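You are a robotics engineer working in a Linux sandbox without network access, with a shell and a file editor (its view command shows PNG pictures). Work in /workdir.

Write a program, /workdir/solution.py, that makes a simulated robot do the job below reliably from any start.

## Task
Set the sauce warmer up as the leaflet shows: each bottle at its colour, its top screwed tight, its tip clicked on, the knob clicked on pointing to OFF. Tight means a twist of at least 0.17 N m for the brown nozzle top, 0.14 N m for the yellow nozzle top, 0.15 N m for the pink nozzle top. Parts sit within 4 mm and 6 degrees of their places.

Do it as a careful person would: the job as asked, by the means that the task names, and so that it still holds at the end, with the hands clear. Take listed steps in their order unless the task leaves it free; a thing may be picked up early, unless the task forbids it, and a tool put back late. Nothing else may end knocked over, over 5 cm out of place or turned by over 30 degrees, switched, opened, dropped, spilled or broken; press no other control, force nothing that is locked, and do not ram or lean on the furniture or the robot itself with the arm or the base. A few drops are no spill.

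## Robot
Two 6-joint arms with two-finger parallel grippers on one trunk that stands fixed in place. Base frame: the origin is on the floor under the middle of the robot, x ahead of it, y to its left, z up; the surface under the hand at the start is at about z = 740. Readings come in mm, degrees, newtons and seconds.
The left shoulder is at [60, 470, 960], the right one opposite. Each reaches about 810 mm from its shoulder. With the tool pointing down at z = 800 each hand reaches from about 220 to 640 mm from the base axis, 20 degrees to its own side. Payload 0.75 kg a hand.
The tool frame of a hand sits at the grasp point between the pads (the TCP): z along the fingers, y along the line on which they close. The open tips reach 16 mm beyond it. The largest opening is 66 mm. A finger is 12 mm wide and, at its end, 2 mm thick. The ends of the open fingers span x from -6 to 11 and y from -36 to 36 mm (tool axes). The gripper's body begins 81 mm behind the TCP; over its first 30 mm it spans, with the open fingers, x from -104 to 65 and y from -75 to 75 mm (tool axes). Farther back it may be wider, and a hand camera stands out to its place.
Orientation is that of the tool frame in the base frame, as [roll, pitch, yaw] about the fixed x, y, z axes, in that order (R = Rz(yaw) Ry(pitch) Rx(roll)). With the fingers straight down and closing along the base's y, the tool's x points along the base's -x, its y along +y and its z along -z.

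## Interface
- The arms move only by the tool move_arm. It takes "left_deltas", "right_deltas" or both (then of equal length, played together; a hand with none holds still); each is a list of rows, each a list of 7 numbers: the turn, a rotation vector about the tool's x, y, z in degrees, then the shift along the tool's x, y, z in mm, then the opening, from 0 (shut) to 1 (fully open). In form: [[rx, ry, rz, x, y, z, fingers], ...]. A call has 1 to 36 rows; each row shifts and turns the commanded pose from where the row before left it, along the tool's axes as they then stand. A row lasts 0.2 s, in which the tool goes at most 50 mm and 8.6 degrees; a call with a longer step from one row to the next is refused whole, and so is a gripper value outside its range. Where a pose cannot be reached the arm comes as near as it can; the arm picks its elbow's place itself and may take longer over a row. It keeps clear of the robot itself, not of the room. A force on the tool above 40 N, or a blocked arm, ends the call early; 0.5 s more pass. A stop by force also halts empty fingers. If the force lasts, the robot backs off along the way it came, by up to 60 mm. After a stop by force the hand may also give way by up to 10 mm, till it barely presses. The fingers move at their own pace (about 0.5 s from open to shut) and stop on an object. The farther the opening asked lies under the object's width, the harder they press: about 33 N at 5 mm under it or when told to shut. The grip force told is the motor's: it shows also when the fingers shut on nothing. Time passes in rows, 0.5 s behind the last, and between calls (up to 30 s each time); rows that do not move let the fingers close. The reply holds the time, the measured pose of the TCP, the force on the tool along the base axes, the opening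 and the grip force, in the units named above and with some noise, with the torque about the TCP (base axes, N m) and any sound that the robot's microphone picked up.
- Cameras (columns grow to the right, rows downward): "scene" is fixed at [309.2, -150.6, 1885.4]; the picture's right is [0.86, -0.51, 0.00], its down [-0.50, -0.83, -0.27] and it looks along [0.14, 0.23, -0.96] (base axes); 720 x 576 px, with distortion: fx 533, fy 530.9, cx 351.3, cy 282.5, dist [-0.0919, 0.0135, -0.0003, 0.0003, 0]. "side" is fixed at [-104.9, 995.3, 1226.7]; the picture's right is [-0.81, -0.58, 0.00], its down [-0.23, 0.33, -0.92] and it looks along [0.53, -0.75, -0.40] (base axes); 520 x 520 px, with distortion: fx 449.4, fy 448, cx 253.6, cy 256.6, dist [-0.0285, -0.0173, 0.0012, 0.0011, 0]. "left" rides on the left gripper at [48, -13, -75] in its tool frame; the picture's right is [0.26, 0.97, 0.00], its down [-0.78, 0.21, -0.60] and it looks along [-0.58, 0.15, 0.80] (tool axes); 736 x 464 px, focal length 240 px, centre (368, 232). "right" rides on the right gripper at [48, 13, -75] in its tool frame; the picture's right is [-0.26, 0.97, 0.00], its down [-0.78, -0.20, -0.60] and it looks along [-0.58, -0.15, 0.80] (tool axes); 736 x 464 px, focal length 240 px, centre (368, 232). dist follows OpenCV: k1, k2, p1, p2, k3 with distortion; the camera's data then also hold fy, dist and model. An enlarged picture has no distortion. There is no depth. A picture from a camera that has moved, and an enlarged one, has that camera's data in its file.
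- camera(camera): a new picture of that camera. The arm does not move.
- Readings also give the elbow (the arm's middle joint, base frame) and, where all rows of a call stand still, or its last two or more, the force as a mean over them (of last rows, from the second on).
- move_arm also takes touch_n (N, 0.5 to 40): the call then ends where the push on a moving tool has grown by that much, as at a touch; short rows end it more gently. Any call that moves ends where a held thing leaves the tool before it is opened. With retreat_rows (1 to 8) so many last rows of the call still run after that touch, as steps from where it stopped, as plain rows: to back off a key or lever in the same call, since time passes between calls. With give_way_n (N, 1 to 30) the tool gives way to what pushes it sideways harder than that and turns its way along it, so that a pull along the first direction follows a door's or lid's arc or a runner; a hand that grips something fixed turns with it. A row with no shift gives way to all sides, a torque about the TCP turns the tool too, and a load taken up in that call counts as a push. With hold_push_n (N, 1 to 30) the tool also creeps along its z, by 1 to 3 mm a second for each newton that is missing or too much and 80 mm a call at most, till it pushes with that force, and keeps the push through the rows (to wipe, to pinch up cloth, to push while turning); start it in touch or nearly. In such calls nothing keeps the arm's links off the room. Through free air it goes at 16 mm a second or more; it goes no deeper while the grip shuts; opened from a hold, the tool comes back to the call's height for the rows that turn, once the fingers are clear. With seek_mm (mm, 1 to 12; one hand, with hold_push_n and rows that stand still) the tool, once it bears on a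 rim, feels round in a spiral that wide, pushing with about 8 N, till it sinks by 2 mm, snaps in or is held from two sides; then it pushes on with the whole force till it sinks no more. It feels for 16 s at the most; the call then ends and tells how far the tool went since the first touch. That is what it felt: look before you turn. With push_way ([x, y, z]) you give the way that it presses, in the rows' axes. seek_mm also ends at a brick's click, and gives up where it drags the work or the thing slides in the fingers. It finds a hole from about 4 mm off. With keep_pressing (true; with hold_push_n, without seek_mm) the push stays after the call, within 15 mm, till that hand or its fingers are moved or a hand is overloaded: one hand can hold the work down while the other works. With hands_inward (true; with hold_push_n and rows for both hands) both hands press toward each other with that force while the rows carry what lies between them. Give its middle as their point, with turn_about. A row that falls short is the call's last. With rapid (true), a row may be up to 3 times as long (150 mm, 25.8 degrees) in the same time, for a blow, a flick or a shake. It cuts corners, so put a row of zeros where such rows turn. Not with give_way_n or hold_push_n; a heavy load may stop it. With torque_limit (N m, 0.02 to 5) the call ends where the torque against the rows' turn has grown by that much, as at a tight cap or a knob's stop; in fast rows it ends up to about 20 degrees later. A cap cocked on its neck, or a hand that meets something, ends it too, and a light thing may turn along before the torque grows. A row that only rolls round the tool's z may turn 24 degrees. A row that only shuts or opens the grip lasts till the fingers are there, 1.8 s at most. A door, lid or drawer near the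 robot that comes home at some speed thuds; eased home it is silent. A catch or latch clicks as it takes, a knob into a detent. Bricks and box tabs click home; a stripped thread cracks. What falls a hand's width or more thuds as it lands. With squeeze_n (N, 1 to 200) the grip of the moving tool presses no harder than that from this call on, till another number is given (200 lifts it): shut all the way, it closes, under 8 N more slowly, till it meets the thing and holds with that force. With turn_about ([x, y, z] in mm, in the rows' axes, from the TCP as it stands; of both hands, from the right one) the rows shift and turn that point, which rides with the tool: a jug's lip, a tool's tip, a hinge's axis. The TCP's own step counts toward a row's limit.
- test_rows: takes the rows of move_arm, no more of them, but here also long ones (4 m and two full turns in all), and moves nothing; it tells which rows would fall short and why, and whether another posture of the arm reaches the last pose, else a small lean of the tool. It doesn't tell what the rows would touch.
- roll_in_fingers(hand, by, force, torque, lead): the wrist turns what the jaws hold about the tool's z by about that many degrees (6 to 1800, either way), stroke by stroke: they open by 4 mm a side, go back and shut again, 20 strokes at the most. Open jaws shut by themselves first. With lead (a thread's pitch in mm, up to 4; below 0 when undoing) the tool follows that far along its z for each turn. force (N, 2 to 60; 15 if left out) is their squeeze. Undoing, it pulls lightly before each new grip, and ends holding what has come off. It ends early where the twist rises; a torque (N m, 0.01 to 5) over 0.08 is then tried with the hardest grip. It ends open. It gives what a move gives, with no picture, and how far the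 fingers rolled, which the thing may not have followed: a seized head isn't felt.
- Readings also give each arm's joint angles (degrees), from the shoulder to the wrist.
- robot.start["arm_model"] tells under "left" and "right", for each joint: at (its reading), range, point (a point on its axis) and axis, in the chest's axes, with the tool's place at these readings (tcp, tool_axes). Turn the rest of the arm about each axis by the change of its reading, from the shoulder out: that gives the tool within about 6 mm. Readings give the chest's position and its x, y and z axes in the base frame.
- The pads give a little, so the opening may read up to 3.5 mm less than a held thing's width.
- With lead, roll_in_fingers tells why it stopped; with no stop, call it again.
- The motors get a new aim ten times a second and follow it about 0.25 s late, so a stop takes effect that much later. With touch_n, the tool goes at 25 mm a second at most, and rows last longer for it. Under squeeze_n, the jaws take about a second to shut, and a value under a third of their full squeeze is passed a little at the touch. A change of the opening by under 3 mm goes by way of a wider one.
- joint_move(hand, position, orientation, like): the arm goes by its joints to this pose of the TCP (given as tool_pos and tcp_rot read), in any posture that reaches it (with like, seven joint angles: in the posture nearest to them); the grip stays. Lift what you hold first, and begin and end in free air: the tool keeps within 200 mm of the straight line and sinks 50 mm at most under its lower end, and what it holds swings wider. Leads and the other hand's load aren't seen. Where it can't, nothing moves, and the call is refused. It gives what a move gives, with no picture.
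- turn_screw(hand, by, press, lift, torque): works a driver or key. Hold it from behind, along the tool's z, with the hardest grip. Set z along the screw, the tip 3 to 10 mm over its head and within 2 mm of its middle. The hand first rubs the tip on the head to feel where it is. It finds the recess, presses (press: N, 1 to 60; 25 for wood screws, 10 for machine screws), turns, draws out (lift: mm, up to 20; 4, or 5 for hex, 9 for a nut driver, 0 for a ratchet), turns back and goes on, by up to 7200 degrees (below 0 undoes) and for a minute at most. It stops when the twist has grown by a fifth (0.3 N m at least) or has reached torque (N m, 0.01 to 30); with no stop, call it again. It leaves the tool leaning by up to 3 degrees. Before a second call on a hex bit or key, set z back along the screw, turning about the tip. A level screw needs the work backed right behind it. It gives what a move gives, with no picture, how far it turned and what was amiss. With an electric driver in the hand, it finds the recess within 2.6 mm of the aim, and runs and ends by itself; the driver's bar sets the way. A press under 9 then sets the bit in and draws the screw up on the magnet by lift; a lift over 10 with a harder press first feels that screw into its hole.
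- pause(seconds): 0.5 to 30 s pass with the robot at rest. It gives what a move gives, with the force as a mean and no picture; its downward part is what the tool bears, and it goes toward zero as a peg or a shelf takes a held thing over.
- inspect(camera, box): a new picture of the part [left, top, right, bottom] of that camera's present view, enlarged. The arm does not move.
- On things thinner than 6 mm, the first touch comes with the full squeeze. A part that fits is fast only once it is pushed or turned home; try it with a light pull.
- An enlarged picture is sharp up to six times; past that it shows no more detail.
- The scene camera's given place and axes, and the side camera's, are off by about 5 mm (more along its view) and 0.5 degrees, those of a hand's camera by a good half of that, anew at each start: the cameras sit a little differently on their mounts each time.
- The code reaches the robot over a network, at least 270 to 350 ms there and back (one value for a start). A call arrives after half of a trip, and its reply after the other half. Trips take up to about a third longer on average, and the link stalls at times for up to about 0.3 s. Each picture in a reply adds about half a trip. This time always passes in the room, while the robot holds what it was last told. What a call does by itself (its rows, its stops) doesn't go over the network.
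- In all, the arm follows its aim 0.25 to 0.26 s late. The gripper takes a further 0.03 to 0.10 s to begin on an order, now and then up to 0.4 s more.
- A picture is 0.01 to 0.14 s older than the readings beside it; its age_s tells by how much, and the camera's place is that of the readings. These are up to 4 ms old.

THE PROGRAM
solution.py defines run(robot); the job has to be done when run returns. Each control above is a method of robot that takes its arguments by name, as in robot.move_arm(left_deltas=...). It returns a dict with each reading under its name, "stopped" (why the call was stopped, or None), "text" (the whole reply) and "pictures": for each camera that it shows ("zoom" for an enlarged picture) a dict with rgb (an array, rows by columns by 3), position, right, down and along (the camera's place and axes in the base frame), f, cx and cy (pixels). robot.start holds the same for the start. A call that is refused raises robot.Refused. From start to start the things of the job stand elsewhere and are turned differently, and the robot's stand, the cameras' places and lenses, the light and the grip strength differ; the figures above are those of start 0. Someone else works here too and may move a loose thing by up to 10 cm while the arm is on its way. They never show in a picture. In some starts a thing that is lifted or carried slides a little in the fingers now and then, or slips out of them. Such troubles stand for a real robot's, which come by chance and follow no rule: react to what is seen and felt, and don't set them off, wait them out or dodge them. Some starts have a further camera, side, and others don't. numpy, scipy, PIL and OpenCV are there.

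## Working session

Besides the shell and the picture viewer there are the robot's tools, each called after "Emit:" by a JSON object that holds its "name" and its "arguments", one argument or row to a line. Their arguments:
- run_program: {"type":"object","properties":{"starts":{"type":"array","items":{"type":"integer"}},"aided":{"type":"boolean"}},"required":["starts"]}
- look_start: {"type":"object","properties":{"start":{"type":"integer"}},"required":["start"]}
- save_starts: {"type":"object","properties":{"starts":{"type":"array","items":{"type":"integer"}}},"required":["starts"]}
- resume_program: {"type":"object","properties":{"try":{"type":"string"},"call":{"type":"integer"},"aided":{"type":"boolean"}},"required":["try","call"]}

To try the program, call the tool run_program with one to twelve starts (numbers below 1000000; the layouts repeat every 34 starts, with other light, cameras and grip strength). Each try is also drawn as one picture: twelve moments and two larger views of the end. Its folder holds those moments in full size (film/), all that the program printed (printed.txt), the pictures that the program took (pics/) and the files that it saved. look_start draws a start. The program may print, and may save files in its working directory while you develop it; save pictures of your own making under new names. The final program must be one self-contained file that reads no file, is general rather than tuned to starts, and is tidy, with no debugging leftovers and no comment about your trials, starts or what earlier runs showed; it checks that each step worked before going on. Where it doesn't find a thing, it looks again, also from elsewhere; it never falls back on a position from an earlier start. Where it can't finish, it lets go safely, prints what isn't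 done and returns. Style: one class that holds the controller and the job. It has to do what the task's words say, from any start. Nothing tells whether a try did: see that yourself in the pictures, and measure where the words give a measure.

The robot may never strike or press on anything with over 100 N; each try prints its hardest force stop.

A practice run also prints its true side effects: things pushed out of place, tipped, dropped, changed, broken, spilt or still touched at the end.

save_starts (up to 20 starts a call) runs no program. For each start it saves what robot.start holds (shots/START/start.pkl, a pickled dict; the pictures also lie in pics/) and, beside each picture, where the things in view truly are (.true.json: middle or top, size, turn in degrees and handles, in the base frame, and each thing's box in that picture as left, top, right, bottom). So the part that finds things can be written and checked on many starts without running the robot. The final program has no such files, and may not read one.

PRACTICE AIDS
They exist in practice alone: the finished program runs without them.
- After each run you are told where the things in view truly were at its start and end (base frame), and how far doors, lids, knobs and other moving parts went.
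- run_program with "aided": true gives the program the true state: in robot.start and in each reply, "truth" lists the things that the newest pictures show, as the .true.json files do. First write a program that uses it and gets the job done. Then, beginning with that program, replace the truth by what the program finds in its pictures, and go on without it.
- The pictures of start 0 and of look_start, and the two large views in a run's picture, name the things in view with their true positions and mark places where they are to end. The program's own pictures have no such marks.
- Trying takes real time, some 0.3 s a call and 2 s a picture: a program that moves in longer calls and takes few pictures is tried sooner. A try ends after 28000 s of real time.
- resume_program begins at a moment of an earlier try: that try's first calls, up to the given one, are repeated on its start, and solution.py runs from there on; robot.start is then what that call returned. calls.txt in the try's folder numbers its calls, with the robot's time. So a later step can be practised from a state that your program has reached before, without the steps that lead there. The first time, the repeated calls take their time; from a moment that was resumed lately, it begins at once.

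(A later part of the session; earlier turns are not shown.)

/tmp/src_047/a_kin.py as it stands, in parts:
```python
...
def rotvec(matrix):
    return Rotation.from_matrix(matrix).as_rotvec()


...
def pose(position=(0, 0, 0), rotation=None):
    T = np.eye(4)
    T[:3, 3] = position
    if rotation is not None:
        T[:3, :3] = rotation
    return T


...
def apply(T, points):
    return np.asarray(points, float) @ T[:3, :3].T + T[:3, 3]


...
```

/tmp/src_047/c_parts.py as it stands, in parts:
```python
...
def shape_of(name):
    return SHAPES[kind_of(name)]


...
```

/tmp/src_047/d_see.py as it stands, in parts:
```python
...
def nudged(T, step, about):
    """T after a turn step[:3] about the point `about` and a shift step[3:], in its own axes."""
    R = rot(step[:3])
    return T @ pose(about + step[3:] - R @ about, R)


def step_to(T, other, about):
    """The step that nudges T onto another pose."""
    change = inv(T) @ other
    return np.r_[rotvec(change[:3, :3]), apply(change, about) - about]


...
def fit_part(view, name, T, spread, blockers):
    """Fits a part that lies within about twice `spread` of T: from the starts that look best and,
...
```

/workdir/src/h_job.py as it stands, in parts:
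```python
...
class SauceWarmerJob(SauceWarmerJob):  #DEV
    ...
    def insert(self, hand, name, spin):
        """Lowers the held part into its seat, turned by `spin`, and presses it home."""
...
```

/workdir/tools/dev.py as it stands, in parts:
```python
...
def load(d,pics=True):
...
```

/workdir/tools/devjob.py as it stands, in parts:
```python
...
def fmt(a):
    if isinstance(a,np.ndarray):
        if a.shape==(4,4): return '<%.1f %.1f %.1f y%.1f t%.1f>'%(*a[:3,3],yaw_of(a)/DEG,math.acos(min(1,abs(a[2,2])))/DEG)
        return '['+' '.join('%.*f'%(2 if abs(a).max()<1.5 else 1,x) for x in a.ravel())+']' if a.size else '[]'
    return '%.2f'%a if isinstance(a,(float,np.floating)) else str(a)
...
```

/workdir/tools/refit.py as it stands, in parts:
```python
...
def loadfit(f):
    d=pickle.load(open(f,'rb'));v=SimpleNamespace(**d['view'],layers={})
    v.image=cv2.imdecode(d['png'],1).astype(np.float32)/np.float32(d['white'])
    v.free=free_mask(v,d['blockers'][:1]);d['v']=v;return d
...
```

```bash
cd /workdir && cat src/g_hand.py
```

```text
from f_look import *  #DEV
class SauceWarmerJob(SauceWarmerJob):  #DEV

    # ------------------------------------------------------------------ measuring from close by
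    def sight(self, hand, name, near, reach=4.0, lean=0.5, rise=1.5, around=None):
        """Fits a part near a pose, in a close view. Gives how well it fits, and where."""
        body = shape_of(name)
        if around is None:
            around = apply(near, body.corners + 2 * reach * np.sign(body.corners))
        view = self.look(hand, around)
        eye, blockers = self.eye(view), self.blockers(view, name)
        turn = reach / body.radius if body.period else 1e-3
        spread = np.diag([lean * DEG, lean * DEG, turn, reach, reach, rise])
        yaws = np.arange(4) * 45 * DEG if name == "knob" else [0]
        fit = max((fit_part(view, name, inv(eye) @ near @ pose(rotation=rot_z(yaw)), spread, blockers)
                   for yaw in yaws), key=lambda f: f.support)
        self.shown(view, name, fit, inv(eye) @ near, spread, blockers)  #DEV
        T = eye @ (pointing(view, fit.pose) if name == "knob" else fit.pose)
        self.trace("measure", name, fit.support, fit.share, T, (T - near)[:3, 3], "OTHER COLOUR" * int(other_colour(view, name, fit.pose)))  #DEV
        return fit.support * (fit.share > 0.08 and not other_colour(view, name, fit.pose)), T

    def measure(self, hand, name, *spread, around=None):
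        """The pose of a part near where it is thought to be, or None if it isn't there."""
        support, T = self.sight(hand, name, self.where[name], *spread, around=around)
        return T if support > 0.42 else None

    def measure_held(self, hand):
        """Finds anew how the part lies in the fingers, where it can only slide and swivel. Tells
        whether it was seen there."""
        name, grip = self.held[hand]
        body = shape_of(name)
        view = self.look(hand, apply(self.tool(hand) @ grip, body.corners + 8 * np.sign(body.corners)))
        moves = np.array([step_to(grip, nudged(np.eye(4), step, PADS) @ grip, body.middle) * 1e3
                          for step in np.eye(6) / 1e3]).T
        fit, bar = None, -1.0
        for slide, swivel in ((1.5, 0), (7, 0), (7, 18), (7, -18)):
            spread = moves * [1.5 * DEG, slide * DEG, (3 if name == "knob" else 0.5) * DEG, slide, 0.5, slide]
            near = nudged(inv(self.mount(hand)), np.eye(6)[1] * swivel * DEG, PADS) @ grip
            other = fit_part(view, name, near, spread, self.own_fingers(view))
            if other.support > bar:
                fit, bar = other, other.support + (0.12 if fit is None else 0.05)
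            if fit.support > (0.72 if slide < 7 else 0.55):
                break
        self.shown(view, name + " held", fit, inv(self.mount(hand)) @ grip, spread, self.own_fingers(view))  #DEV
        change = inv(grip) @ self.mount(hand) @ fit.pose  #DEV
        self.trace("held", name, fit.support, fit.share, apply(self.mount(hand) @ fit.pose @ inv(grip), PADS) - PADS, grip[:3, :3] @ rotvec(change[:3, :3]) / DEG, self.opening(hand))  #DEV
        if fit.support > 0.4:
            self.held[hand] = (name, self.mount(hand) @ fit.pose)
        return fit.support > 0.4

    def check_held(self, hand):
        if not self.measure_held(hand):
            raise RuntimeError(f"the {self.held[hand][0]} isn't seen in the {hand} hand")

    def spot(self, name, views, area, last, least):
        """Notes where the views show a part, if they do so with more than the least score."""
        self.keep(name, views, area, last)  #DEV
        score, T = self.search(name, views, area)
        if name != "housing" and (last is not None or T is not None):
            other, fallen = self.search_fallen(name, views, area, T if last is None else last)
            if other > score + 0.03 and (T is None or np.abs(fallen - T)[:3, 3].max() > 6 or fallen[2, 2] < 0.9):
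                score, T = other, fallen
        if score > least:
            self.where[name] = T
            self.fallen.pop(name, None)
        return score > least

    def find(self, name, hand=None):
        """Looks for a part again: round its last place, then everywhere."""
        last = self.fallen.get(name, self.where.get(name))
        if last is not None:
            middle = np.r_[apply(last, shape_of(name).middle)[:2], TABLE]
            hand = hand or nearest_hand(middle)
            self.jaws[hand], views = FULL_OPENING, []
            for swing in (-70, 0, 70):
                lowest = 1020 if name in self.fallen or shape_of(name).bound > 40 else 900
                self.travel(hand, self.vantage(hand, middle, 190, swing * DEG, lowest, 50))
                views.append(self.look(hand))
            if self.spot(name, views, area_round(middle), last, 0.36):
                return
        for shift in ((0, 0, 0), (-45, 0, -25)):
            views = self.tour("right", shift) + self.tour("left", shift)
            self.travel("left", PARK["left"])
            if self.spot(name, views + [self.look("scene")], TABLE_AREA, last, 0.27):
                return
        raise RuntimeError(f"the {name} is nowhere to be seen")

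    # ------------------------------------------------------------------ choosing grips
    def stance_cost(self, hand, T, opening, ignore, where=None, depth=0.0):
        """How awkward a pose of the tool is, which may lie at some depth in a seat: over CRAMPED
        where it has hardly room, infinite where it has none or is out of reach."""
        q, above = self.reach(hand, T, 20), self.reach(hand, shifted(T, max(depth + 6, 18) * UP), 12)
        if q is None or above is None:
            return np.inf
        balls = self.arm_balls(hand, q, opening)
        thick = balls[balls[:, 3] > 9]
        gap = min(self.clearance(balls, ignore, where), np.min(thick[:, 2] - thick[:, 3]) - TABLE)
        if gap < -1.5 or np.min(balls[:, 2] - balls[:, 3]) < TABLE - 1.5:
            return np.inf
        bends = (np.array([q[2], above[2]]) - UPPER_BEND) / DEG
        stretch = max(0, 42 - bends[0]) / 12 + bool(depth) * max(0, 34 - bends[1]) / 3
        return ((12 / gap if gap > 2 else CRAMPED + 12 - 3 * gap) + stretch + 15 * abs(T[2, 1])
                + (q[5] / 2) ** 2 + (q[3] / 1.5) ** 2)

    def stances(self, name, T, where=None, depth=0.0):
        """For a part at a pose: a function that gives what each spin of a hand's grip costs."""
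        @functools.cache
        def costs(hand, number):
            grip = GRIPS[kind_of(name)][number]
            return np.array([self.stance_cost(hand, T @ P, grip.opening, gripped_with(name), where, depth)
                             for P in grip.poses])
        costs.pose = T
        return costs

    def seat(self, name, where=None):
        """Where a part belongs, upright under the mouth of what holds it."""
        _, at, depth = SEATS[kind_of(name)]
        holder = (where or self.where)[holder_of(name)]
        hole = HOLE_PITCH * self.holes[colour_of(name)] if kind_of(name) == "bottle" else 0
        return pose(apply(holder, np.add(at, (hole, 0, depth))) - depth * UP, rot_z(yaw_of(holder)))

    def outlook(self, name):
        """The poses of all things when it is this part's turn, and of those still loose as well."""
        where = dict(self.where)
        if self.home is not None:
            where["aside housing"], where["housing"] = where["housing"], self.home
        for other in PARTS[:PARTS.index(name)]:
            if other not in self.fitted:
                if other in where:
                    where["loose " + other] = where[other]
                where[other] = self.seat(other, where)
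        return where

    def seat_stances(self, name, where=None):
        return self.stances(name, self.seat(name, where), where, SEATS[kind_of(name)][2])

    def effort(self, name, where=None):
        """How hard it is to take a part from where it stands."""
        stances = self.stances(name, self.where[name], where)
        return self.plan(name, stances, stances).cost

    @staticmethod
    def plan(name, start, goal, hands=HANDS):
        """The best hand and grip to take a part from one pose to another (both given by stances)."""
        period = shape_of(name).period
        best = SimpleNamespace(cost=np.inf, final=False)
        for (number, grip), hand in itertools.product(enumerate(GRIPS[kind_of(name)]), hands):
            if grip.cost + start(hand, number).min() >= best.cost:
                continue
            costs = grip.cost + np.add.outer(start(hand, number), goal(hand, number))
            if period:
                costs[np.abs(wrap(np.subtract.outer(grip.spins, grip.spins), period)) > 0.01] = np.inf
            i, j = np.unravel_index(costs.argmin(), costs.shape)
            if costs[i, j] < best.cost:
                best = SimpleNamespace(cost=costs[i, j], hand=hand, grip=grip, take=grip.poses[i],
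                                       goal=goal.pose @ grip.poses[j] @ inv(grip.poses[i]), final=False)
        return best

    def free_spots(self, name, hands, yaws, count, avoid=None):
        """Poses on the table, at up to `count` places handy for these hands, with room for a part
        turned by one of the yaws and for the hand round it."""
        body, (low, high), where = shape_of(name), self.table, self.outlook(name)
        stretch = round(np.subtract(*body.corners[:, :2].max(0)))
        radius = body.radius - stretch
        balls = np.c_[[-stretch, stretch, 0, 0, 0], np.zeros(5), [10, 10, 10, 50, 110], [radius + 10] * 3 + [40, 60]]

        @functools.cache
        def room(x, y, yaw):
            middles = apply(pose([x, y, TABLE], rot_z(yaw)), balls[:, :3])
            inside = np.all((low + radius - 1 < middles[:, :2]) & (middles[:, :2] < high - radius))
            return self.clearance(np.c_[middles, balls[:, 3]], (name,), where) if inside else 0

        spots = grid(np.arange(low[0] + radius, 680, 20), np.arange(-400, 660, 20))
        far = np.max([np.abs(np.linalg.norm(spots - SHOULDER[hand][:2], axis=1) - 400) for hand in hands], axis=0)
        spots, far = spots[far < 260], far[far < 260]
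        rooms = np.array([[room(*spot, yaw if stretch else 0) for yaw in yaws] for spot in spots])
        costs = np.where(rooms.max(1) > 4, np.maximum(far, 125) - 2 * np.minimum(rooms.max(1), 35), np.inf)
        if avoid is not None:
            costs[np.linalg.norm(spots - avoid[:2], axis=1) < 200] = np.inf
        found = []
        for _ in range(count):
            best = costs.argmin()
            if costs[best] < np.inf:
                found += [pose([*spots[best], TABLE], rot_z(yaw)) for yaw in yaws[rooms[best] > 4]]
                costs[np.linalg.norm(spots - spots[best], axis=1) < 50] = np.inf
        return found

    def plan_relay(self, name, start, goal, avoid=None):
        """The best way to a free spot from which the part can go on to its goal."""
        yaws = np.arange(0, shape_of(name).period or 0.1, 30 * DEG)
        best = SimpleNamespace(cost=np.inf, final=False)
        takers, givers = ([hand for hand in HANDS if self.plan(name, end, end, [hand]).cost < np.inf]
                          for end in (start, goal))
        for first, second in itertools.product(takers, givers):
            for spot in self.free_spots(name, (first, second), yaws, 3, avoid):
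                between = self.stances(name, spot, self.outlook(name))
                plan = self.plan(name, start, between, [first])
                if plan.cost < best.cost:
                    plan.cost += self.plan(name, between, goal, [second]).cost
                    best = min(best, plan, key=lambda p: p.cost)
        return best

    def plan_tumble(self, name, start):
        """For a small part that lies so that no hand can stand it up at once: the best way to lay
        it down more nearly upright, or at least pointing at a shoulder."""
        body, best = shape_of(name), SimpleNamespace(cost=np.inf, final=False)
        roll = rot_z(math.atan2(start.pose[2, 1], -start.pose[2, 0]))
        for hand, tilt in itertools.product(HANDS, (ASLANT[kind_of(name)],) + LYING[kind_of(name)][1:]):
            R = rot_y(tilt * DEG) @ roll
            lying = pose([-R[0] @ body.middle, 0, -np.min(body.corners @ R[2])], R)
            for spot in self.free_spots(name, [hand], np.arange(8) * 45 * DEG, 1):
                plan = self.plan(name, start, self.stances(name, spot @ lying), [hand])
                plan.cost += tilt + 15 * spot[:3, 0] @ unit(spot[:3, 3] - SHOULDER[hand]) * (tilt > 45)
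                best = min(best, plan, key=lambda p: p.cost)
        return best

    # ------------------------------------------------------------------ taking and setting down
    def hover(self, hand, name, T):
        """The tool's pose T, lifted clear of a part."""
        return self.raised(hand, T, apply(self.where[name], shape_of(name).corners)[:, 2].max() + 48)

    def grasp(self, name, plan):
        """Grips a part as planned. Gives False, with empty fingers, if it stands elsewhere."""
        hand, body = plan.hand, shape_of(name)
        self.jaws[hand] = FULL_OPENING
        self.travel(hand, self.hover(hand, name, self.where[name] @ plan.take))
        before, seen = self.where[name], self.measure(hand, name)
        if seen is None:
            self.missed.append((name, before[:3, 3]))
            self.find(name, hand)
            return False
        self.where[name] = pose(seen[:3, 3], before[:3, :3] @ rot_z(yaw_of(inv(before) @ seen)))
        T = self.where[name] @ plan.take
        if (abs(yaw_of(inv(before) @ seen)) > 20 * DEG
                or self.stance_cost(hand, T, plan.grip.opening, gripped_with(name)) > plan.cost + 20):
            return False
        self.jaws[hand] = plan.grip.opening
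        above = shifted(T, self.where[name][:3, 2] * (25, 25, 0)) if name == "pan" else T
        above = self.raised(hand, above, max(T[2, 3] + 18, seen[2, 3] + min(body.height, 26) + 10))
        self.glide(hand, above)
        self.settle(hand, above, 2.0, 5.0)
        self.glide(hand, T, 6, learn=0.5)
        self.settle(hand, T, 1.3, 2.0, 3)
        self.set_jaws(hand, 0)
        self.trace("shut", self.opening(hand), self.reading[hand + "_gripper_force"], (self.tool(hand) - T)[:3, 3])  #DEV
        self.held[hand] = (name, pose((inv(self.tool(hand)) @ T)[:3, 3] * (1, 0, 1)) @ inv(plan.take))
        del self.where[name]
        if abs(self.opening(hand) + 1 - plan.grip.width) > 4:
            self.let_go(hand, plan.grip.opening)
            return False
        return True

    def pick(self, name, plan):
        if not self.grasp(name, plan):
            return False
        T = self.tool(plan.hand)
        self.glide(plan.hand, self.raised(plan.hand, T, T[2, 3] + 20), 6)
        if self.measure_held(plan.hand):
            return True
        self.glide(plan.hand, T, 4)
        self.let_go(plan.hand, plan.grip.opening)
        self.find(name, plan.hand)
        return False

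    def clings(self, hand, name, grip, width):
        """Whether a light, loose part that was let go of hangs on one of the open fingers."""
        if name in self.fitted or shape_of(name).bound > 40 or self.sight(hand, name, self.where[name])[0] > SURE:
            return False
        hanging = [self.tool(hand) @ pose([0, side * (self.opening(hand) - width) / 2, 0]) @ grip
                   for side in (-1, 1)]
        return any(self.sight(hand, name, T)[0] > SURE for T in hanging)

    def let_go(self, hand, opening):
        """Opens the fingers and lifts them clear; what clings to them is lowered and shaken off."""
        name, grip = self.held.pop(hand)
        T, width = self.tool(hand), self.opening(hand)
        self.where[name] = T @ grip
        for wider in (0, 10, 0, 10):
            self.set_jaws(hand, opening + wider)
            self.glide(hand, self.raised(hand, T, T[2, 3] + 18), 6)
            if not self.clings(hand, name, grip, width):
                break
            self.trace("CLINGS", name)  #DEV
            self.glide(hand, T, 4)
        self.glide(hand, self.hover(hand, name, T))
        self.jaws[hand] = FULL_OPENING

    def set_down(self, hand, spot, opening):
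        """Puts the held part on the table."""
        name = self.held[hand][0]
        self.travel(hand, shifted(spot, 22 * UP) @ inv(self.held[hand][1]), 30)
        self.measure_held(hand)
        T = spot @ inv(self.held[hand][1])
        self.glide(hand, shifted(T, 8 * UP), 5)
        self.settle(hand, shifted(T, 8 * UP), 3, 4)
        self.glide(hand, shifted(T, -3 * UP), 3)
        self.trace("set down", (self.tool(hand) - T)[:3, 3])  #DEV
        self.relax(hand)
        self.let_go(hand, opening)
        rest = spot if spot[2, 2] < 0.7 else pose(TABLE * UP, rot_z(yaw_of(spot)))
        self.where[name] = pose([*self.where[name][:2, 3], rest[2, 3]], rest[:3, :3])

    def put_aside(self, hand):
        """Stands the held part on the free spot that its present grip suits best."""
        name, grip = self.held[hand]
        opening = min(self.opening(hand) + 20, FULL_OPENING)
        spots = self.free_spots(name, [hand], np.arange(24) * 15 * DEG, 5)
        costs = [self.stance_cost(hand, spot @ inv(grip), opening, (name,)) for spot in spots]
        if min(costs, default=np.inf) == np.inf:
            raise RuntimeError(f"there is no room to put the {name} down")
        self.set_down(hand, spots[np.argmin(costs)], opening)

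    # ------------------------------------------------------------------ getting at the parts
    def loose(self):
        return [name for name in PARTS if name in self.where and name not in self.fitted]

    def standing(self):
        """The poses of the things that aren't loose parts."""
        return {name: T for name, T in self.where.items() if name not in self.loose()}

    def move_aside(self, name, avoid=None):
        """Takes a loose part to a free spot, well away from the point `avoid`."""
        for _ in range(4):
            start = self.stances(name, self.where[name])
            plan = self.plan_relay(name, start, self.seat_stances(name, self.outlook(name)), avoid)
            self.trace("aside", name, plan.cost, *([plan.hand, plan.take, plan.goal] if plan.cost < np.inf else []))  #DEV
            if plan.cost > CRAMPED:
                break
            if self.pick(name, plan):
                self.set_down(plan.hand, plan.goal, plan.grip.opening)
                return True
        return False

    def make_room(self, name):
        """Moves aside the loose parts that keep the hands from this one, the nearest first."""
        for _ in range(4):
            free = self.stances(name, self.where[name], self.standing())
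            plan = self.plan(name, free, free)
            if self.effort(name) <= plan.cost + 8:
                return
            q = inverse(plan.hand, self.where[name] @ plan.take)
            balls = self.arm_balls(plan.hand, q, plan.grip.opening)
            gaps = sorted((self.clearance(balls, where={other: self.where[other]}), other)
                          for other in self.loose() if other != name)
            if not any(self.move_aside(other, self.where[name][:3, 3]) for gap, other in gaps if gap < 40):
                return

    def plan_slide(self, trapped):
        """The nearest pose of the warmer that lets a hand at these parts, and what is in its way."""
        best = (np.inf, None, [])
        for shift in sorted(grid(np.arange(-60, 31, 15), np.arange(-120, 31, 10), (0,)), key=np.linalg.norm):
            T = self.where["housing"] @ pose(shift)
            in_way = [name for name in self.loose() if shape_of(name).radius < 30 and distance(
                SHAPES["housing"], apply(inv(T) @ self.where[name], shape_of(name).edges[:, :3])).min() < 8]
            cost = np.linalg.norm(shift) + 50 * len(in_way)
            skin = np.c_[apply(T, level(rectangle(312, 132, (30, 14)), 8)), np.zeros(88)]
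            if (cost < best[0] and skin[:, 0].min() > self.table[0][0] - TABLE_MARGIN
                    and self.clearance(skin, ["housing"] + in_way) > 7
                    and all(self.effort(name, {**self.standing(), "housing": T}) < 8.5 for name in trapped)):
                cost += sum(50 * (self.effort(name, {**self.where, "housing": T}) > 12) for name in trapped)
                best = min(best, (cost, T, in_way), key=lambda option: option[0])
        return best[1:]

    def drag(self, hand, T, lift):
        """Draws the held housing until the tool is at T. The joints give, so the aim goes as far
        beyond T as the tool falls short; pushing outward bears down, which more lift makes up for."""
        aim, beyond = self.tool(hand), T
        lift += 4.5 + 5 * unit((T - aim)[:2, 3]) @ unit(T[:2, 3] - SHOULDER[hand][:2])
        for stage in range(5):
            path = self.straight(hand, aim, beyond, int(np.linalg.norm((beyond - aim)[:3, 3]) / 3) + 1)
            path = [q for q in path if q is not None]
            push = -lift * np.minimum(stage + np.arange(len(path)) / 6, 1)
            if not path or self.follow(hand, path, push=push, since=inverse(hand, aim)):
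                return
            miss = (T - self.tool(hand))[:3, 3] * (1, 1, 0)
            self.rep(f"slid {miss}", hand)  #DEV
            if np.linalg.norm(miss) < 4:
                return
            aim, beyond = beyond, shifted(beyond, miss)

    def slide_warmer(self, goal):
        """Slides the empty housing over the table by its wall; tells whether it got to the goal."""
        corners = SHAPES["housing"].corners
        for lift in (0, -3, 3, -5, 0):
            self.trace("slide", self.where["housing"], goal)  #DEV
            if np.abs(apply(self.where["housing"], corners) - apply(goal, corners)).max() < 15:
                return True
            plan = self.plan("housing", *(self.stances("housing", T) for T in (self.where["housing"], goal)))
            if plan.cost < np.inf and self.grasp("housing", plan):
                self.drag(plan.hand, goal @ plan.take, lift)
                self.relax(plan.hand)
                self.let_go(plan.hand, plan.grip.opening)
                self.find_warmer()
        return False

    def trapped(self):
        """The parts that the empty warmer keeps the hands from."""
        return [name for name in self.loose() if not self.fitted and self.where[name][2, 2] > 0.99
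                and self.effort(name, self.standing()) > 12 > self.effort(name, {name: None})]

    def clear_ahead(self):
        """Moves aside the parts that the filled warmer would put out of reach. For those that even
        the empty one does, it is slid aside and back."""
        for _ in range(3):
            goal, in_way = self.plan_slide(self.trapped()) if self.trapped() else (None, [])
            if goal is not None:
                for name in in_way:
                    self.move_aside(name, apply(goal, (60, 0, 0)))
                self.home = self.where["housing"] if self.home is None else self.home
                if not self.slide_warmer(goal):
                    raise RuntimeError("the warmer doesn't slide aside")
            for name in self.loose():
                where = {other: T for other, T in self.outlook(name).items()
                         if not other.startswith("loose") and other not in PARTS[PARTS.index(name):]}
                later = self.effort(name, where)
                if later > 9 and self.effort(name, self.standing()) < later - 3:
                    self.make_room(name)
                    self.move_aside(name)
            if not self.trapped():
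                break
        if self.home is not None and not self.slide_warmer(self.home):
            print("Not done: the warmer isn't quite back where it stood.")
        self.home = None

    def fetch(self, name):
        """Takes a part in a grip that serves to fit it, by way of a free spot where that helps."""
        relayed = False
        for _ in range(8):
            if name not in self.where:
                self.find(name)
            self.make_room(name)
            start, goal = self.stances(name, self.where[name]), self.seat_stances(name)
            plan = self.plan(name, start, goal)
            plan.final = True
            if plan.cost > (30 if relayed else 4.5):
                plan = min(plan, self.plan_relay(name, start, goal), key=lambda p: p.cost - 2 * p.final)
            if plan.cost > 30 and kind_of(name) in ASLANT and self.where[name][2, 2] < 0.7:
                tumble = self.plan_tumble(name, start)
                plan = tumble if tumble.cost < (90 if plan.cost < np.inf else np.inf) else plan
            self.trace("plan", name, plan.cost, *([plan.hand, plan.final, plan.take, plan.goal] if plan.cost < np.inf else []))  #DEV
            if plan.cost == np.inf:
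                self.fallen[name] = self.where.pop(name)
                raise RuntimeError(f"no hand can get at the {name} or its place")
            if self.pick(name, plan):
                if plan.final:
                    return plan
                self.set_down(plan.hand, plan.goal, plan.grip.opening)
                relayed = True
        raise RuntimeError(f"the {name} could not be picked up")
```

```bash
cd /workdir && ls runs/053_start313/fits | tail -4; grep -h " held .* tip" runs/047_*/trace.txt runs/053_*/trace.txt | awk '{$1="";$2="";print}' | sort -k4 -n | head -24; python3 - <<'EOF'
import sys; sys.path.insert(0,'tools')
from dev import *
L=load('runs/053_start313',pics=False)
for n,k,r in L[-3:]:
    for t in r.get('truth',[]) or []:
        if 'yellow tip' in t['name']: print(n,t)
EOF
```

```text
0692_yellow_tip.jpg
0692_yellow_tip.pkl
0702_yellow_tip_held.jpg
0702_yellow_tip_held.pkl
  held brown tip 0.44 0.67 [-0.03 -0.09 -0.33] [0.23 -0.08 0.00] 12.40
  held brown tip 0.45 0.66 [0.19 -0.39 -0.27] [-0.70 -0.40 0.01] 12.40
  held yellow tip 0.53 0.80 [1.5 0.1 -2.3] [0.1 -21.3 0.0] 12.20
  held pink tip 0.69 0.63 [0.12 -0.02 -0.23] [-0.01 0.04 0.00] 12.40
  held pink tip 0.70 0.66 [-0.03 0.02 0.11] [-0.05 -0.12 0.00] 12.60
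  held brown tip 0.71 0.62 [0.04 0.02 -0.04] [-0.04 0.20 -0.00] 12.40
  held brown tip 0.73 0.59 [-0.02 0.00 0.13] [0.06 0.21 -0.00] 12.20
  held brown tip 0.73 0.61 [-0.05 0.01 0.08] [-0.06 0.13 -0.00] 12.40
  held brown tip 0.73 0.61 [-0.11 0.06 0.20] [-0.16 0.10 -0.00] 12.20
  held brown tip 0.73 0.63 [0.09 0.02 -0.10] [-0.04 0.06 -0.00] 12.50
  held yellow tip 0.74 0.64 [-0.08 -0.06 0.10] [0.32 -0.15 0.00] 12.50
  held brown tip 0.75 0.60 [-1.3 0.9 1.8] [0.36 -0.29 0.00] 12.20
  held brown tip 0.75 0.69 [-0.24 0.04 -0.01] [0.23 0.29 -0.00] 12.50
  held yellow tip 0.75 0.62 [-1.19 0.10 -0.81] [0.23 0.05 -0.00] 12.50
  held brown tip 0.76 0.59 [-0.29 0.14 0.48] [-0.24 0.26 -0.00] 12.20
  held brown tip 0.76 0.62 [0.15 -0.02 -0.23] [0.05 0.11 0.00] 12.50
  held brown tip 0.77 0.59 [-0.10 0.07 0.20] [-0.16 0.14 -0.00] 12.20
  held brown tip 0.77 0.62 [-0.86 0.05 -0.23] [-0.65 0.02 0.00] 12.40
  held brown tip 0.77 0.62 [0.04 0.00 -0.06] [-0.06 0.12 0.00] 12.20
  held brown tip 0.77 0.63 [0.00 -0.00 0.03] [0.00 0.07 0.00] 12.20
  held brown tip 0.77 0.63 [0.06 0.06 0.00] [0.08 0.34 0.00] 12.20
  held brown tip 0.77 0.67 [-0.08 0.01 0.16] [-0.00 0.09 -0.00] 12.50
  held brown tip 0.77 0.67 [0.09 -0.04 -0.17] [-0.10 0.06 0.00] 12.50
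  held brown tip 0.78 0.63 [-0.04 0.05 0.12] [0.01 0.27 -0.00] 12.20
move_arm {'name': 'yellow tip cap', 'centre': [607.0, -304.0, 750.0], 'size': [14.0, 14.0, 19.0], 'yaw': -87.0, 'tilt': 0, 'foot_top_z': [740.0, 759.0]}
move_arm {'name': 'yellow tip cap', 'centre': [606.0, -301.0, 771.0], 'size': [14.0, 14.0, 19.0], 'yaw': -86.0, 'tilt': 0, 'foot_top_z': [761.0, 780.0]}
inspect {'name': 'yellow tip cap', 'centre': [606.0, -301.0, 771.0], 'size': [14.0, 14.0, 19.0], 'yaw': -86.0, 'tilt': 0, 'foot_top_z': [762.0, 781.0]}
```

View /workdir/runs/053_start313/fits/0702_yellow_tip_held.jpg

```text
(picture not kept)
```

```bash
cd /workdir && cat src/d_see.py; cat tools/refit.py
```

```text
from c_parts import *  #DEV


# ----------------------------------------------------------------------------------------------
# Pictures
# ----------------------------------------------------------------------------------------------
def make_view(picture, white):
    axes = np.c_[picture["right"], picture["down"], picture["along"]]
    return SimpleNamespace(image=picture["rgb"].astype(np.float32) / np.float32(white),
                           f=float(picture["f"]), fy=float(picture.get("fy", picture["f"])),
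                           cx=float(picture["cx"]) - 0.5, cy=float(picture["cy"]) - 0.5,
                           dist=[float(k) for k in picture.get("dist", ())][:2], layers={},
                           told=pose(picture["position"], Rotation.from_matrix(axes).as_matrix()))


def white_of(picture):
    """The colour cast of a camera, from the bright and nearly grey pixels of a whole picture."""
    pixels = picture["rgb"].reshape(-1, 3).astype(float) + 1
    pixels = pixels[(pixels.min(1) > 0.55 * pixels.max(1)) & (pixels.max(1) < 248)]
    pixels = pixels[pixels[:, 1] >= np.percentile(pixels[:, 1], 75)]
    return np.median(pixels / pixels[:, :1], axis=0)


def project(view, points):
    """Pixels of points given in the camera's frame; what lies behind it falls far outside."""
    depth = np.maximum(points[..., 2], 1.0)
    x, y = points[..., 0] / depth, points[..., 1] / depth
    if view.dist:
        r2 = np.minimum(x * x + y * y, 1.5)
        gain = 1 + r2 * (view.dist[0] + view.dist[1] * r2)
        x, y = x * gain, y * gain
    return np.stack([view.f * x + view.cx, view.fy * y + view.cy], axis=-1)


def sample(image, pixels):
    return cv2.remap(image, pixels.astype(np.float32, copy=False), None, cv2.INTER_LINEAR)


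def nudged(T, step, about):
    """T after a turn step[:3] about the point `about` and a shift step[3:], in its own axes."""
    R = rot(step[:3])
    return T @ pose(about + step[3:] - R @ about, R)


def step_to(T, other, about):
    """The step that nudges T onto another pose."""
    change = inv(T) @ other
    return np.r_[rotvec(change[:3, :3]), apply(change, about) - about]


def visible_edges(view, body, T, blockers):
    """The body's edge samples that the picture shows. T and the blockers' poses are in the
    camera's frame. Gives the points, their pixels and outward normals there, and the silhouette."""
    eye = inv(T)[:3, 3]
    points, tangents, outward, seen, silhouette = outline_from(body, eye)
    placed = apply(T, points)
    pixels = project(view, placed)
    seen = seen & ~hidden(body, points, eye, -0.3)
    whole = max(seen.sum(), 0.4 * len(seen))
    seen &= np.all((pixels > 3) & (pixels < np.array(view.image.shape[1::-1]) - 4), axis=1)
    for other, where, margin in blockers:
        back = inv(where)
        seen[seen] = ~hidden(other, apply(back, placed[seen]), back[:3, 3], margin)
    along = unit(project(view, apply(T, points + 0.1 * tangents)) - pixels)
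    lengths = np.linalg.norm(np.cross(tangents, unit(eye - points)), axis=1)
    normals = along[:, ::-1] * [1, -1]
    away = project(view, apply(T, points + 0.1 * outward)) - pixels
    normals *= np.where(np.sum(normals * away, axis=1) < 0, -1, 1)[:, None]
    return SimpleNamespace(points=points[seen], tangents=tangents[seen], pixels=pixels[seen],
                           normals=normals[seen], silhouette=silhouette[seen], lengths=lengths[seen],
                           index=np.flatnonzero(seen),  #DEV
                           share=seen.sum() / whole)


def contrast(change, brightness):
    """How strong a colour change is, with a change of hue counting more than one of shade."""
    relative = change / (brightness + 25)
    shade = relative.mean(-1, keepdims=True)
    return np.sqrt(shade[..., 0] ** 2 + 3 * np.sum((relative - shade) ** 2, axis=-1))


def edge_peaks(view, seen, reach, stride):
    """Places (pixels along the normal) and strengths of the picture's edges near each sample."""
    steps = np.arange(-math.ceil(reach / stride) - 3, math.ceil(reach / stride) + 4) * stride
    pixels = seen.pixels[:, None] + steps[:, None] * seen.normals[:, None]
    side = (seen.normals[:, ::-1] * [stride, -stride])[:, None]
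    colours = sum(sample(view.image, pixels + k * side) for k in (-1.5, -0.5, 0.5, 1.5)) / 4
    change = colours[:, 2:] - colours[:, :-2]
    strength = contrast(change, cv2.blur(colours, (5, 1))[:, 1:-1])[:, 1:-1]
    size = contrast(change, colours.mean(1, keepdims=True))
    before, here, after = size[:, :-2], size[:, 1:-1], size[:, 2:]
    peak = (here > before) & (here >= after)
    shift = 0.5 * (after - before) / np.maximum(2 * here - before - after, 1e-6)
    inside = np.all((pixels > 2) & (pixels < np.array(view.image.shape[1::-1]) - 3), axis=2)
    strength = strength ** 2 / (strength ** 2 + 0.07 ** 2) * (0.7 + np.minimum(strength, 0.3))
    return steps[2:-2] + np.where(peak, shift, 0) * stride, strength * (peak & inside[:, 2:-2])


def fit_edges(view, body, T, spread, reach, blockers=(), prior=None):
    """Fits the body's pose in the camera's frame to the picture's edges, starting from T.
    spread: six likely steps away from prior, as columns; reach: how far to look (mm).
    Gives the pose, what the picture tells of it (information matrix) and the share of edges met."""
    prior, stiffness = T if prior is None else prior, np.linalg.inv(spread @ spread.T)
    scale = view.f / max(apply(T, body.middle)[2], 40.0)
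    stride = float(np.clip(scale / 6, 1, 2))
    fine = max(0.7, 0.17 * scale)
    result = SimpleNamespace(pose=T, information=np.zeros((6, 6)), support=0.0, share=0.0)
    for width in np.geomspace(max(reach * scale / 2, 2 * fine), fine, 4):
        seen = visible_edges(view, body, T, blockers)
        if len(seen.points) < 12:
            return result
        places, strengths = edge_peaks(view, seen, 2.5 * width + 2, stride)
        rows = np.arange(len(places))
        for _ in range(4):
            def offsets(step):
                pixels = project(view, apply(nudged(T, step, body.middle), seen.points))
                return np.sum((pixels - seen.pixels) * seen.normals, axis=1)
            now = offsets(np.zeros(6))
            J = np.stack([(offsets(step) - now) * 1e4 for step in np.eye(6) * 1e-4], axis=1)
            likely = strengths * np.exp(-0.5 * ((places - now[:, None]) / width) ** 2)
            best = likely.argmax(1)
            weights = likely[rows, best] * seen.lengths
            information = J.T @ (J * weights[:, None]) / (2 * width) ** 2
            pull = J.T @ (weights * (places[rows, best] - now)) / (2 * width) ** 2
            pull += stiffness @ step_to(T, prior, body.middle)
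            T = nudged(T, np.linalg.solve(information + stiffness, pull), body.middle)
    return SimpleNamespace(pose=T, information=information, support=weights.sum() / seen.lengths.sum(),
                           seen=seen, weights=weights / seen.lengths, found=seen.pixels + seen.normals * places[rows, best][:, None],  #DEV
                           share=seen.share)


def edge_field(image, blur):
    """For each pixel the direction of the edges near it, as the cosine and sine of twice the angle;
    a clean edge gives about 1."""
    smooth = cv2.GaussianBlur(image, (0, 0), 0.7)
    slopes = []
    for dx in (1, 0):
        relative = cv2.Sobel(smooth, cv2.CV_32F, dx, 1 - dx, scale=0.25) / (smooth + 25)
        shade = relative.mean(2, keepdims=True)
        slopes.append(0.58 * shade + 1.7 * (relative - shade))
    gx, gy = slopes
    field = np.dstack([np.sum(gx * gx - gy * gy, axis=2), np.sum(2 * gx * gy, axis=2)])
    size = np.linalg.norm(field, axis=2)
    field /= (cv2.dilate(size, np.ones((3, 3))) + 0.06 ** 2)[..., None]
    return cv2.GaussianBlur(field, (0, 0), blur) * math.hypot(blur, 1)


def placed_at(poses, points):
    """Points under many poses at once: poses x points x 3."""
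    poses = poses.astype(np.float32)
    return np.float32(points) @ poses[:, :3, :3].transpose(0, 2, 1) + poses[:, None, :3, 3]


def edge_match(view, field, poses, points, tangents):
    """How well each edge sample meets an edge of the picture, under each pose; also its pixel."""
    pixels = project(view, placed_at(poses, points))
    along = project(view, placed_at(poses, points + tangents)) - pixels
    x, y = along[..., 0], along[..., 1]
    found = sample(field, pixels)
    match = (found[..., 0] * (y * y - x * x) - found[..., 1] * 2 * x * y) / (x * x + y * y + 1e-9)
    return np.clip(match, -0.3, 1), pixels


def reduced(view, factor):
    """The same view with a smaller picture."""
    if factor >= 1:
        return view
    image = cv2.resize(view.image, None, fx=factor, fy=factor, interpolation=cv2.INTER_AREA)
    return SimpleNamespace(**{**vars(view), "image": image, "f": view.f * factor,
                              "fy": view.fy * factor, "cx": (view.cx + 0.5) * factor - 0.5,
                              "cy": (view.cy + 0.5) * factor - 0.5})


def colour_map(image, colour):
    """How much each pixel looks like a part of this colour, from 0 to 1."""
    hue, saturation, value = cv2.split(cv2.cvtColor(image + 3, cv2.COLOR_RGB2HSV))
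    if colour == "black":
        coarse = cv2.resize(value, (32, 24), interpolation=cv2.INTER_AREA)
        around = cv2.resize(cv2.dilate(coarse, np.ones((5, 5))), value.shape[::-1])
        return np.clip((0.72 - value / around) / 0.2, 0, 1) * np.clip((0.28 - saturation) / 0.12, 0, 1)
    middle, width, pale = {"red": (3, 11, 0.2), "brown": (16, 13, 0.1), "yellow": (39, 14, 0.18),
                           "pink": (-19, 14, 0.15)}[colour]
    hue = wrap(hue, 360)
    off = np.abs(hue - middle)
    if colour in ("yellow", "pink"):                # where red is burnt out, the true hue is redder
        off = np.where(image[..., 0] > 240, np.minimum(off, np.abs(0.6 * hue - middle)), off)
    return np.clip((width - off) / 5, 0, 1) * np.clip((saturation - pale) / 0.15, 0, 1)


def layer(view, zoom, what):
    """The view reduced by about `zoom`, and its edge field (what = None) or a colour's map."""
    step = int(np.clip(round(-2 * math.log2(zoom)), 0, 8))
    if (step, "view") not in view.layers:
        view.layers[step, "view"] = reduced(view, 2 ** (-step / 2))
    small = view.layers[step, "view"]
    if (step, what) not in view.layers:
        view.layers[step, what] = (colour_map(small.image, what) if what
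                                   else edge_field(small.image, 1.0))
    return small, view.layers[step, what]


def free_mask(view, blockers):
    """1 where none of the blockers (poses in the camera's frame) covers the picture."""
    mask = np.ones(view.image.shape[:2], np.float32)
    for body, where, _ in blockers:
        for solid in body.solids:
            pixels = np.clip(project(view, apply(where, solid)), -2e4, 2e4).astype(np.int32)
            cv2.fillConvexPoly(mask, cv2.convexHull(pixels), 0)
    return cv2.erode(mask, np.ones((9, 9)))


def in_sight(points, blockers):
    """Which points none of the blockers hides (all in the camera's frame)."""
    clear, rays = np.ones(len(points), bool), unit(points)
    for body, where, margin in blockers:
        middle, back = apply(where, body.middle), inv(where)
        near = clear & (middle @ middle - (rays @ middle) ** 2 < body.bound ** 2)
        clear[near] = ~hidden(body, apply(back, points[near]), back[:3, 3], margin)
    return clear


def rate(view, name, poses, step, blockers=None):
    """How well the part fits the picture at each pose (camera's frame, about `step` mm apart), and
    how much of it is in view. With blockers the poses lie close together and what hides the part
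    is allowed for; without, they may lie anywhere on the table."""
    body, colour = shape_of(name), colour_of(name)
    core, ring = body.core, body.ring
    if blockers is None:
        eye = [400, 0, 500] if body.profile.size else [0, -300, 3000]
        points, tangents, _, seen, silhouette = outline_from(body, np.array(eye, float))
        seen = np.flatnonzero(silhouette if body.profile.size else seen)
        seen = seen[::math.ceil(len(seen) / (16 if body.profile.size else 48))]
        points, tangents, share = points[seen], tangents[seen], 1.0
        depth = np.percentile(np.linalg.norm(poses[:, :3, 3], axis=1), 20) * 0.8
    else:
        T = poses[len(poses) // 2]
        seen = visible_edges(view, body, T, blockers)
        points, tangents, share = seen.points, seen.tangents, seen.share
        depth = max(apply(T, body.middle)[2], 60)
        if len(points) < 10:
            return np.zeros(len(poses)), np.zeros(len(poses))
    zoom = 1.6 * depth / (step * view.f)
    small, field = layer(view, zoom, None)
    free = cv2.resize(view.free, small.image.shape[1::-1], interpolation=cv2.INTER_AREA)
    match, pixels = edge_match(small, field, poses, points, tangents)
    shown = sample(free, pixels)
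    score = np.sum(match * shown, axis=1) / (shown.sum(1) + 2)
    if colour:
        pixels = project(small, placed_at(poses, np.vstack([core, ring])))
        clear = sample(free, pixels)
        tone = sample(layer(view, zoom, colour)[1], pixels) * clear
        inner, outer = (tone[:, part].sum(1) / (clear[:, part].sum(1) + 0.3)
                        for part in (slice(len(core)), slice(len(core), None)))
        weight = 0.55 if body.profile.size else 0.25
        score = (1 - weight) * score + weight * (inner - 0.7 * outer)
    return score, shown.mean(1) * share


def scattered(body, T, spread, count):
    """Poses strewn round T by about `spread` (six steps as columns), with T itself in the middle."""
    steps = np.random.default_rng(0).normal(size=(count, 6)) @ spread.T
    steps[count // 2] = 0
    poses = turns(steps[:, :3])
    poses[:, :3, 3] = body.middle + steps[:, 3:] - poses[:, :3, :3] @ body.middle
    return T @ poses


def fit_part(view, name, T, spread, blockers):
    """Fits a part that lies within about twice `spread` of T: from the starts that look best and,
    as long as that helps a poor fit, from all round it."""
    def merit(fit):
        return fit.support - 0.01 * np.sum(np.linalg.solve(spread, step_to(T, fit.pose, body.middle)) ** 2)

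    body = shape_of(name)
    poses = scattered(body, T, spread, 2001)
    step = np.abs(spread[3:]).max() / 3
    starts = np.argsort(-rate(view, name, poses, step, blockers)[0])[[0, 1, 3, 8]]
    best = max((fit_edges(view, body, poses[k], spread, 1 + step, blockers, T) for k in (1000, *starts)),
               key=merit)
    for radius in (1.5, 3.0, 1.5):
        if 0 < best.support < 0.72:
            best = max([best] + [fit_edges(view, body, best.pose @ pose(shift), spread, 1, blockers, T)
                                 for shift in level(circle(radius, 8), 0)], key=merit)
    return best


def pointing(view, T):
    """The knob's pose, turned round if its white mark lies on the other half of the bar."""
    mark = grid((-0.6, 0.6), (5, 7, 9, 11), (26,))
    ahead, behind = (sample(view.image, project(view, apply(T, mark * [1, s, 1]))[None]).mean()
                     for s in (1, -1))
    return T if ahead > behind else T @ pose(rotation=rot_z(math.pi))


def other_colour(view, name, T):
    """Whether what stands at T shows another of the three colours than this part's."""
    if colour_of(name) not in COLOURS:
        return False
    pixels = sample(view.image, project(view, apply(T, shape_of(name).core))[None])
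    tones = {colour: colour_map(pixels, colour).mean() for colour in COLOURS}
    return max(tones.values()) > tones[colour_of(name)] + 0.5


def area_round(point):
    return [(v - 130, v + 130) for v in point[:2]]


def upright(places):
    """Poses on the table from rows of x, y and yaw."""
    poses = spins(places[:, 2])
    poses[:, :2, 3], poses[:, 2, 3] = places[:, :2], TABLE
    return poses


def tumbled(name, places, tilt, rng):
    """Poses over places (x, y, yaw) of a part that has fallen and lies at a tilt, or aslant of it."""
    count, body = len(places), shape_of(name)
    tilts = rng.normal(size=(count, 3)) * (22 * DEG, 18 * DEG, 0) * (rng.random((count, 3)) < 0.4)
    tilts[:, int(bool(body.profile.size))] += tilt
    poses = upright(places) @ np.float32(turns(tilts))
    if name == "knob":
        poses = poses @ spins(rng.uniform(0, 2 * math.pi, count))
    poses[:, :2, 3] -= (poses[:, :3, :3] @ body.middle)[:, :2]
    return poses


def relief(where):
    """The heights of the table and the things on it, as a picture of a pixel a mm from RELIEF_CORNER."""
    heights = np.full((1800, 1000), TABLE, np.float32)
    solids = [apply(T, solid) for name, T in where.items() if name != "leaflet"
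              for solid in shape_of(name).solids]
    for solid in sorted(solids, key=lambda corners: corners[:, 2].max()):
        outline = cv2.convexHull(np.int32(np.round(solid[:, :2] - RELIEF_CORNER)))
        cv2.fillConvexPoly(heights, outline, solid[:, 2].max())
    return heights


def buried(heights, body, poses):
    """How deep the body lies in the relief under each pose; below 0 it floats."""
    points = body.edges[::math.ceil(len(body.edges) / 70), :3]
    depths = []
    for first in range(0, len(poses), 8000):
        placed = placed_at(poses[first:first + 8000], points)
        under = cv2.remap(heights, placed[..., :2] - RELIEF_CORNER, None, cv2.INTER_NEAREST)
        depths.append(np.max(under - placed[..., 2], axis=1))
    return np.concatenate(depths)
"""refit.py MAXSUPPORT RUNGLOB... : runs fit_part again on saved fits"""
import sys; sys.path.insert(0,'/workdir/tools')
from devjob import *
def loadfit(f):
    d=pickle.load(open(f,'rb'));v=SimpleNamespace(**d['view'],layers={})
    v.image=cv2.imdecode(d['png'],1).astype(np.float32)/np.float32(d['white'])
    v.free=free_mask(v,d['blockers'][:1]);d['v']=v;return d
def files(globs,lo,hi):
    for g in globs:
        for f in sorted(glob.glob(f'/workdir/runs/{g}/fits/*.pkl')):
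            if lo<pickle.load(open(f,'rb'))['support']<hi: yield f
if __name__=='__main__':
    j=Dev.__new__(Dev);j.robot=SimpleNamespace(n=0)
    for f in files(sys.argv[2:],0.1,float(sys.argv[1])):
        d=loadfit(f);n=d['name'].replace(' held','');t=time.time()
        fit=fit_part(d['v'],n,d['T0'],d['spread'],d['blockers'])
        j.white={d['v'].camera:d['white']};j.eye=lambda v:d['eye'];j.robot.n+=1;j.shown(d['v'],n,fit)
        print(j.robot.n,f[14:-4].replace('/fits',''),'%.2f -> %.2f'%(d['support'],fit.support),fmt((d['eye']@fit.pose-d['eye']@d['pose'])[:3,3]),'%.1fs'%(time.time()-t))
```

```bash
cd /workdir && cat > tools/heldfit.py <<'EOF'
import sys; sys.path.insert(0,'/workdir/tools')
from refit import *
def setup(f):
    d=loadfit(f);name=d['name'].replace(' held','');hand=d['v'].camera
    mount=inv(d['blockers'][0][1]);return d,name,mount,mount@d['T0']
def one(d,name,mount,grip,slide,step,side=0.5):
    body=shape_of(name)
    moves = np.array([step_to(grip, nudged(np.eye(4), s, PADS) @ grip, body.middle) * 1e3 for s in np.eye(6) / 1e3]).T
    spread = moves * [1.5 * DEG, slide * DEG, (3 if name == "knob" else 0.5) * DEG, slide, side, slide]
    fit=fit_part(d['v'],name,nudged(inv(mount),np.array(step,float),PADS)@grip,spread,d['blockers'])
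    ch=inv(grip)@mount@fit.pose
    return fit,'%.2f %.2f %s %s'%(fit.support,fit.share,fmt(apply(mount@fit.pose@inv(grip),PADS)-PADS),fmt(grip[:3,:3]@rotvec(ch[:3,:3])/DEG))
if __name__=='__main__':
    d,name,mount,grip=setup(sys.argv[1])
    for slide,step in [(1.5,[0]*6),(7,[0]*6),(3.5,[0]*6),(7,[0,.31,0,0,0,0]),(7,[0,-.31,0,0,0,0])]+[(1.5,[0,0,0,x,0,z]) for x in(-4,0,4) for z in(-4,0,4)]:
        print(slide,step,one(d,name,mount,grip,slide,step)[1],'|',one(d,name,mount,grip,slide,step,1.5)[1])
EOF
python3 tools/heldfit.py runs/053_start313/fits/0702_yellow_tip_held.pkl; grep -E " (held|shut) " runs/053_start313/trace.txt | grep -A1 shut | grep -v '^--' | cut -c1-100 | tail -24; cat runs/0[345]*/trace.txt | grep " held " | awk '{s=($4=="pan"||$4=="plate"||$4=="knob")?$5:$6; k=($4=="pan"||$4=="plate"||$4=="knob")?$4:$5; n[k]++; if(s<0.6) l[k]++; if(s<0.72) m[k]++} END{for(k in n) print k,n[k],m[k],l[k]}'
```

```text
1.5 [0, 0, 0, 0, 0, 0] 0.41 0.61 [-0.79 -0.18 0.03] [-0.75 -0.20 0.01] | 0.74 0.72 [-0.3 -2.2 -1.5] [-0.36 0.37 0.00]
7 [0, 0, 0, 0, 0, 0] 0.45 0.82 [2.8 -0.4 -6.8] [-0.6 -2.3 0.0] | 0.77 0.75 [-0.1 -2.2 -1.9] [-0.33 0.23 0.00]
3.5 [0, 0, 0, 0, 0, 0] 0.42 0.66 [-1.7 0.0 0.2] [0.23 -0.03 -0.00] | 0.76 0.72 [-0.2 -2.2 -1.8] [-0.30 0.27 0.00]
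7 [0, 0.31, 0, 0, 0, 0] 0.41 0.90 [9.4 0.0 -0.1] [-0.3 17.1 0.0] | 0.44 0.92 [9.3 -0.4 -0.7] [-0.4 16.4 0.1]
7 [0, -0.31, 0, 0, 0, 0] 0.53 0.86 [2.9 -0.1 -4.8] [0.1 -19.7 0.0] | 0.53 0.88 [1.4 -0.8 -2.2] [-0.0 -22.4 -0.0]
1.5 [0, 0, 0, -4, 0, -4] 0.37 0.69 [-3.4 0.1 -3.8] [0.26 -0.02 -0.00] | 0.74 0.73 [-0.1 -2.2 -1.9] [-0.31 0.10 0.00]
1.5 [0, 0, 0, -4, 0, 0] 0.41 0.61 [-2.2 0.1 0.7] [-0.00 -0.12 0.00] | 0.67 0.68 [-0.8 -2.3 -0.7] [-0.64 0.50 0.01]
1.5 [0, 0, 0, -4, 0, 4] 0.39 0.61 [-3.5 -0.1 4.1] [-0.25 -0.02 0.00] | 0.52 0.65 [-3.6 -3.0 3.2] [-0.56 -0.83 0.00]
1.5 [0, 0, 0, 0, 0, -4] 0.41 0.69 [0.1 -0.0 -3.4] [0.10 -0.02 -0.00] | 0.73 0.75 [0.1 -2.1 -2.4] [-0.19 -0.03 0.00]
1.5 [0, 0, 0, 0, 0, 0] 0.41 0.61 [-0.79 -0.18 0.03] [-0.75 -0.20 0.01] | 0.74 0.72 [-0.3 -2.2 -1.5] [-0.36 0.37 0.00]
1.5 [0, 0, 0, 0, 0, 4] 0.40 0.63 [-0.8 -0.2 2.8] [-0.42 0.09 0.00] | 0.54 0.66 [-1.8 -2.9 1.8] [-0.5 1.7 0.0]
1.5 [0, 0, 0, 4, 0, -4] 0.49 0.77 [4.0 0.0 -4.4] [0.37 0.04 -0.00] | 0.62 0.73 [0.5 -1.8 -3.1] [-0.38 -0.02 0.00]
1.5 [0, 0, 0, 4, 0, 0] 0.42 0.78 [4.8 0.0 0.7] [-0.38 -0.82 0.00] | 0.42 0.78 [5.1 -1.2 0.2] [-0.12 -0.32 0.00]
1.5 [0, 0, 0, 4, 0, 4] 0.41 0.70 [3.9 -0.3 3.4] [-0.76 0.22 0.01] | 0.44 0.72 [3.6 -1.8 3.7] [-0.63 -0.02 0.01]
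 145  336.4 shut 49.60 30.90 [-0.22 -0.70 -0.11]
 147  338.5 held yellow bottle 0.64 0.97 [0.67 -1.43 -1.30] [-0.89 -0.14 0.02] 49.60
 163  375.1 shut 49.80 31.00 [0.26 -0.83 -0.62]
 165  377.1 held yellow bottle 0.76 0.99 [0.30 -0.07 -0.49] [-0.04 0.05 -0.00] 49.80
 188  427.0 shut 49.80 30.70 [-0.55 0.95 1.08]
 190  429.1 held pink bottle 0.73 0.78 [-0.4 -1.5 -0.7] [0.16 -0.73 -0.05] 49.80
 212  472.2 shut 38.20 30.90 [0.2 1.0 -1.6]
 214  474.2 held brown top 0.63 0.93 [-1.1 -1.7 -1.1] [-0.54 0.23 -0.03] 38.20
 232  516.2 shut 39.00 31.20 [0.91 0.15 1.00]
 234  518.3 held brown top 0.75 0.89 [-0.61 -0.07 -0.57] [0.48 -0.52 -0.00] 39.00
 326  730.4 shut 38.20 31.30 [-0.60 -0.89 -0.33]
 328  732.4 held yellow top 0.70 0.93 [0.7 -1.9 -1.2] [-0.02 -0.81 0.03] 38.20
 344  770.0 shut 38.40 30.60 [-0.01 1.36 -0.67]
 346  772.1 held yellow top 0.71 0.87 [1.05 -0.07 -0.18] [-0.17 -0.53 0.00] 38.40
 483 1062.8 shut 38.20 31.30 [-0.59 0.65 -0.20]
 485 1064.9 held pink top 0.69 0.93 [0.4 -1.9 -1.1] [0.06 -0.51 0.01] 38.20
 504 1109.5 shut 38.60 31.10 [0.79 -0.77 -0.95]
 506 1111.6 held pink top 0.68 0.88 [-0.49 0.13 -0.50] [-0.31 0.75 0.02] 38.60
 652 1411.0 shut 12.40 30.90 [-0.5 -1.1 -2.0]
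 654 1413.0 held brown tip 0.44 0.67 [-0.03 -0.09 -0.33] [0.23 -0.08 0.00] 12.40
 673 1455.9 shut 12.40 31.50 [-0.07 -0.14 0.39]
 675 1458.0 held brown tip 0.84 0.61 [0.46 0.14 0.38] [0.05 0.42 0.00] 12.40
 700 1507.8 shut 12.20 30.50 [0.8 -2.5 -1.6]
 702 1509.8 held yellow tip 0.53 0.80 [1.5 0.1 -2.3] [0.1 -21.3 0.0] 12.20
pan 663 388 144
tip 471 13 3
plate 154 23 
in 4  
knob 137 54 1
top 638 361 6
bottle 571 81 1
```

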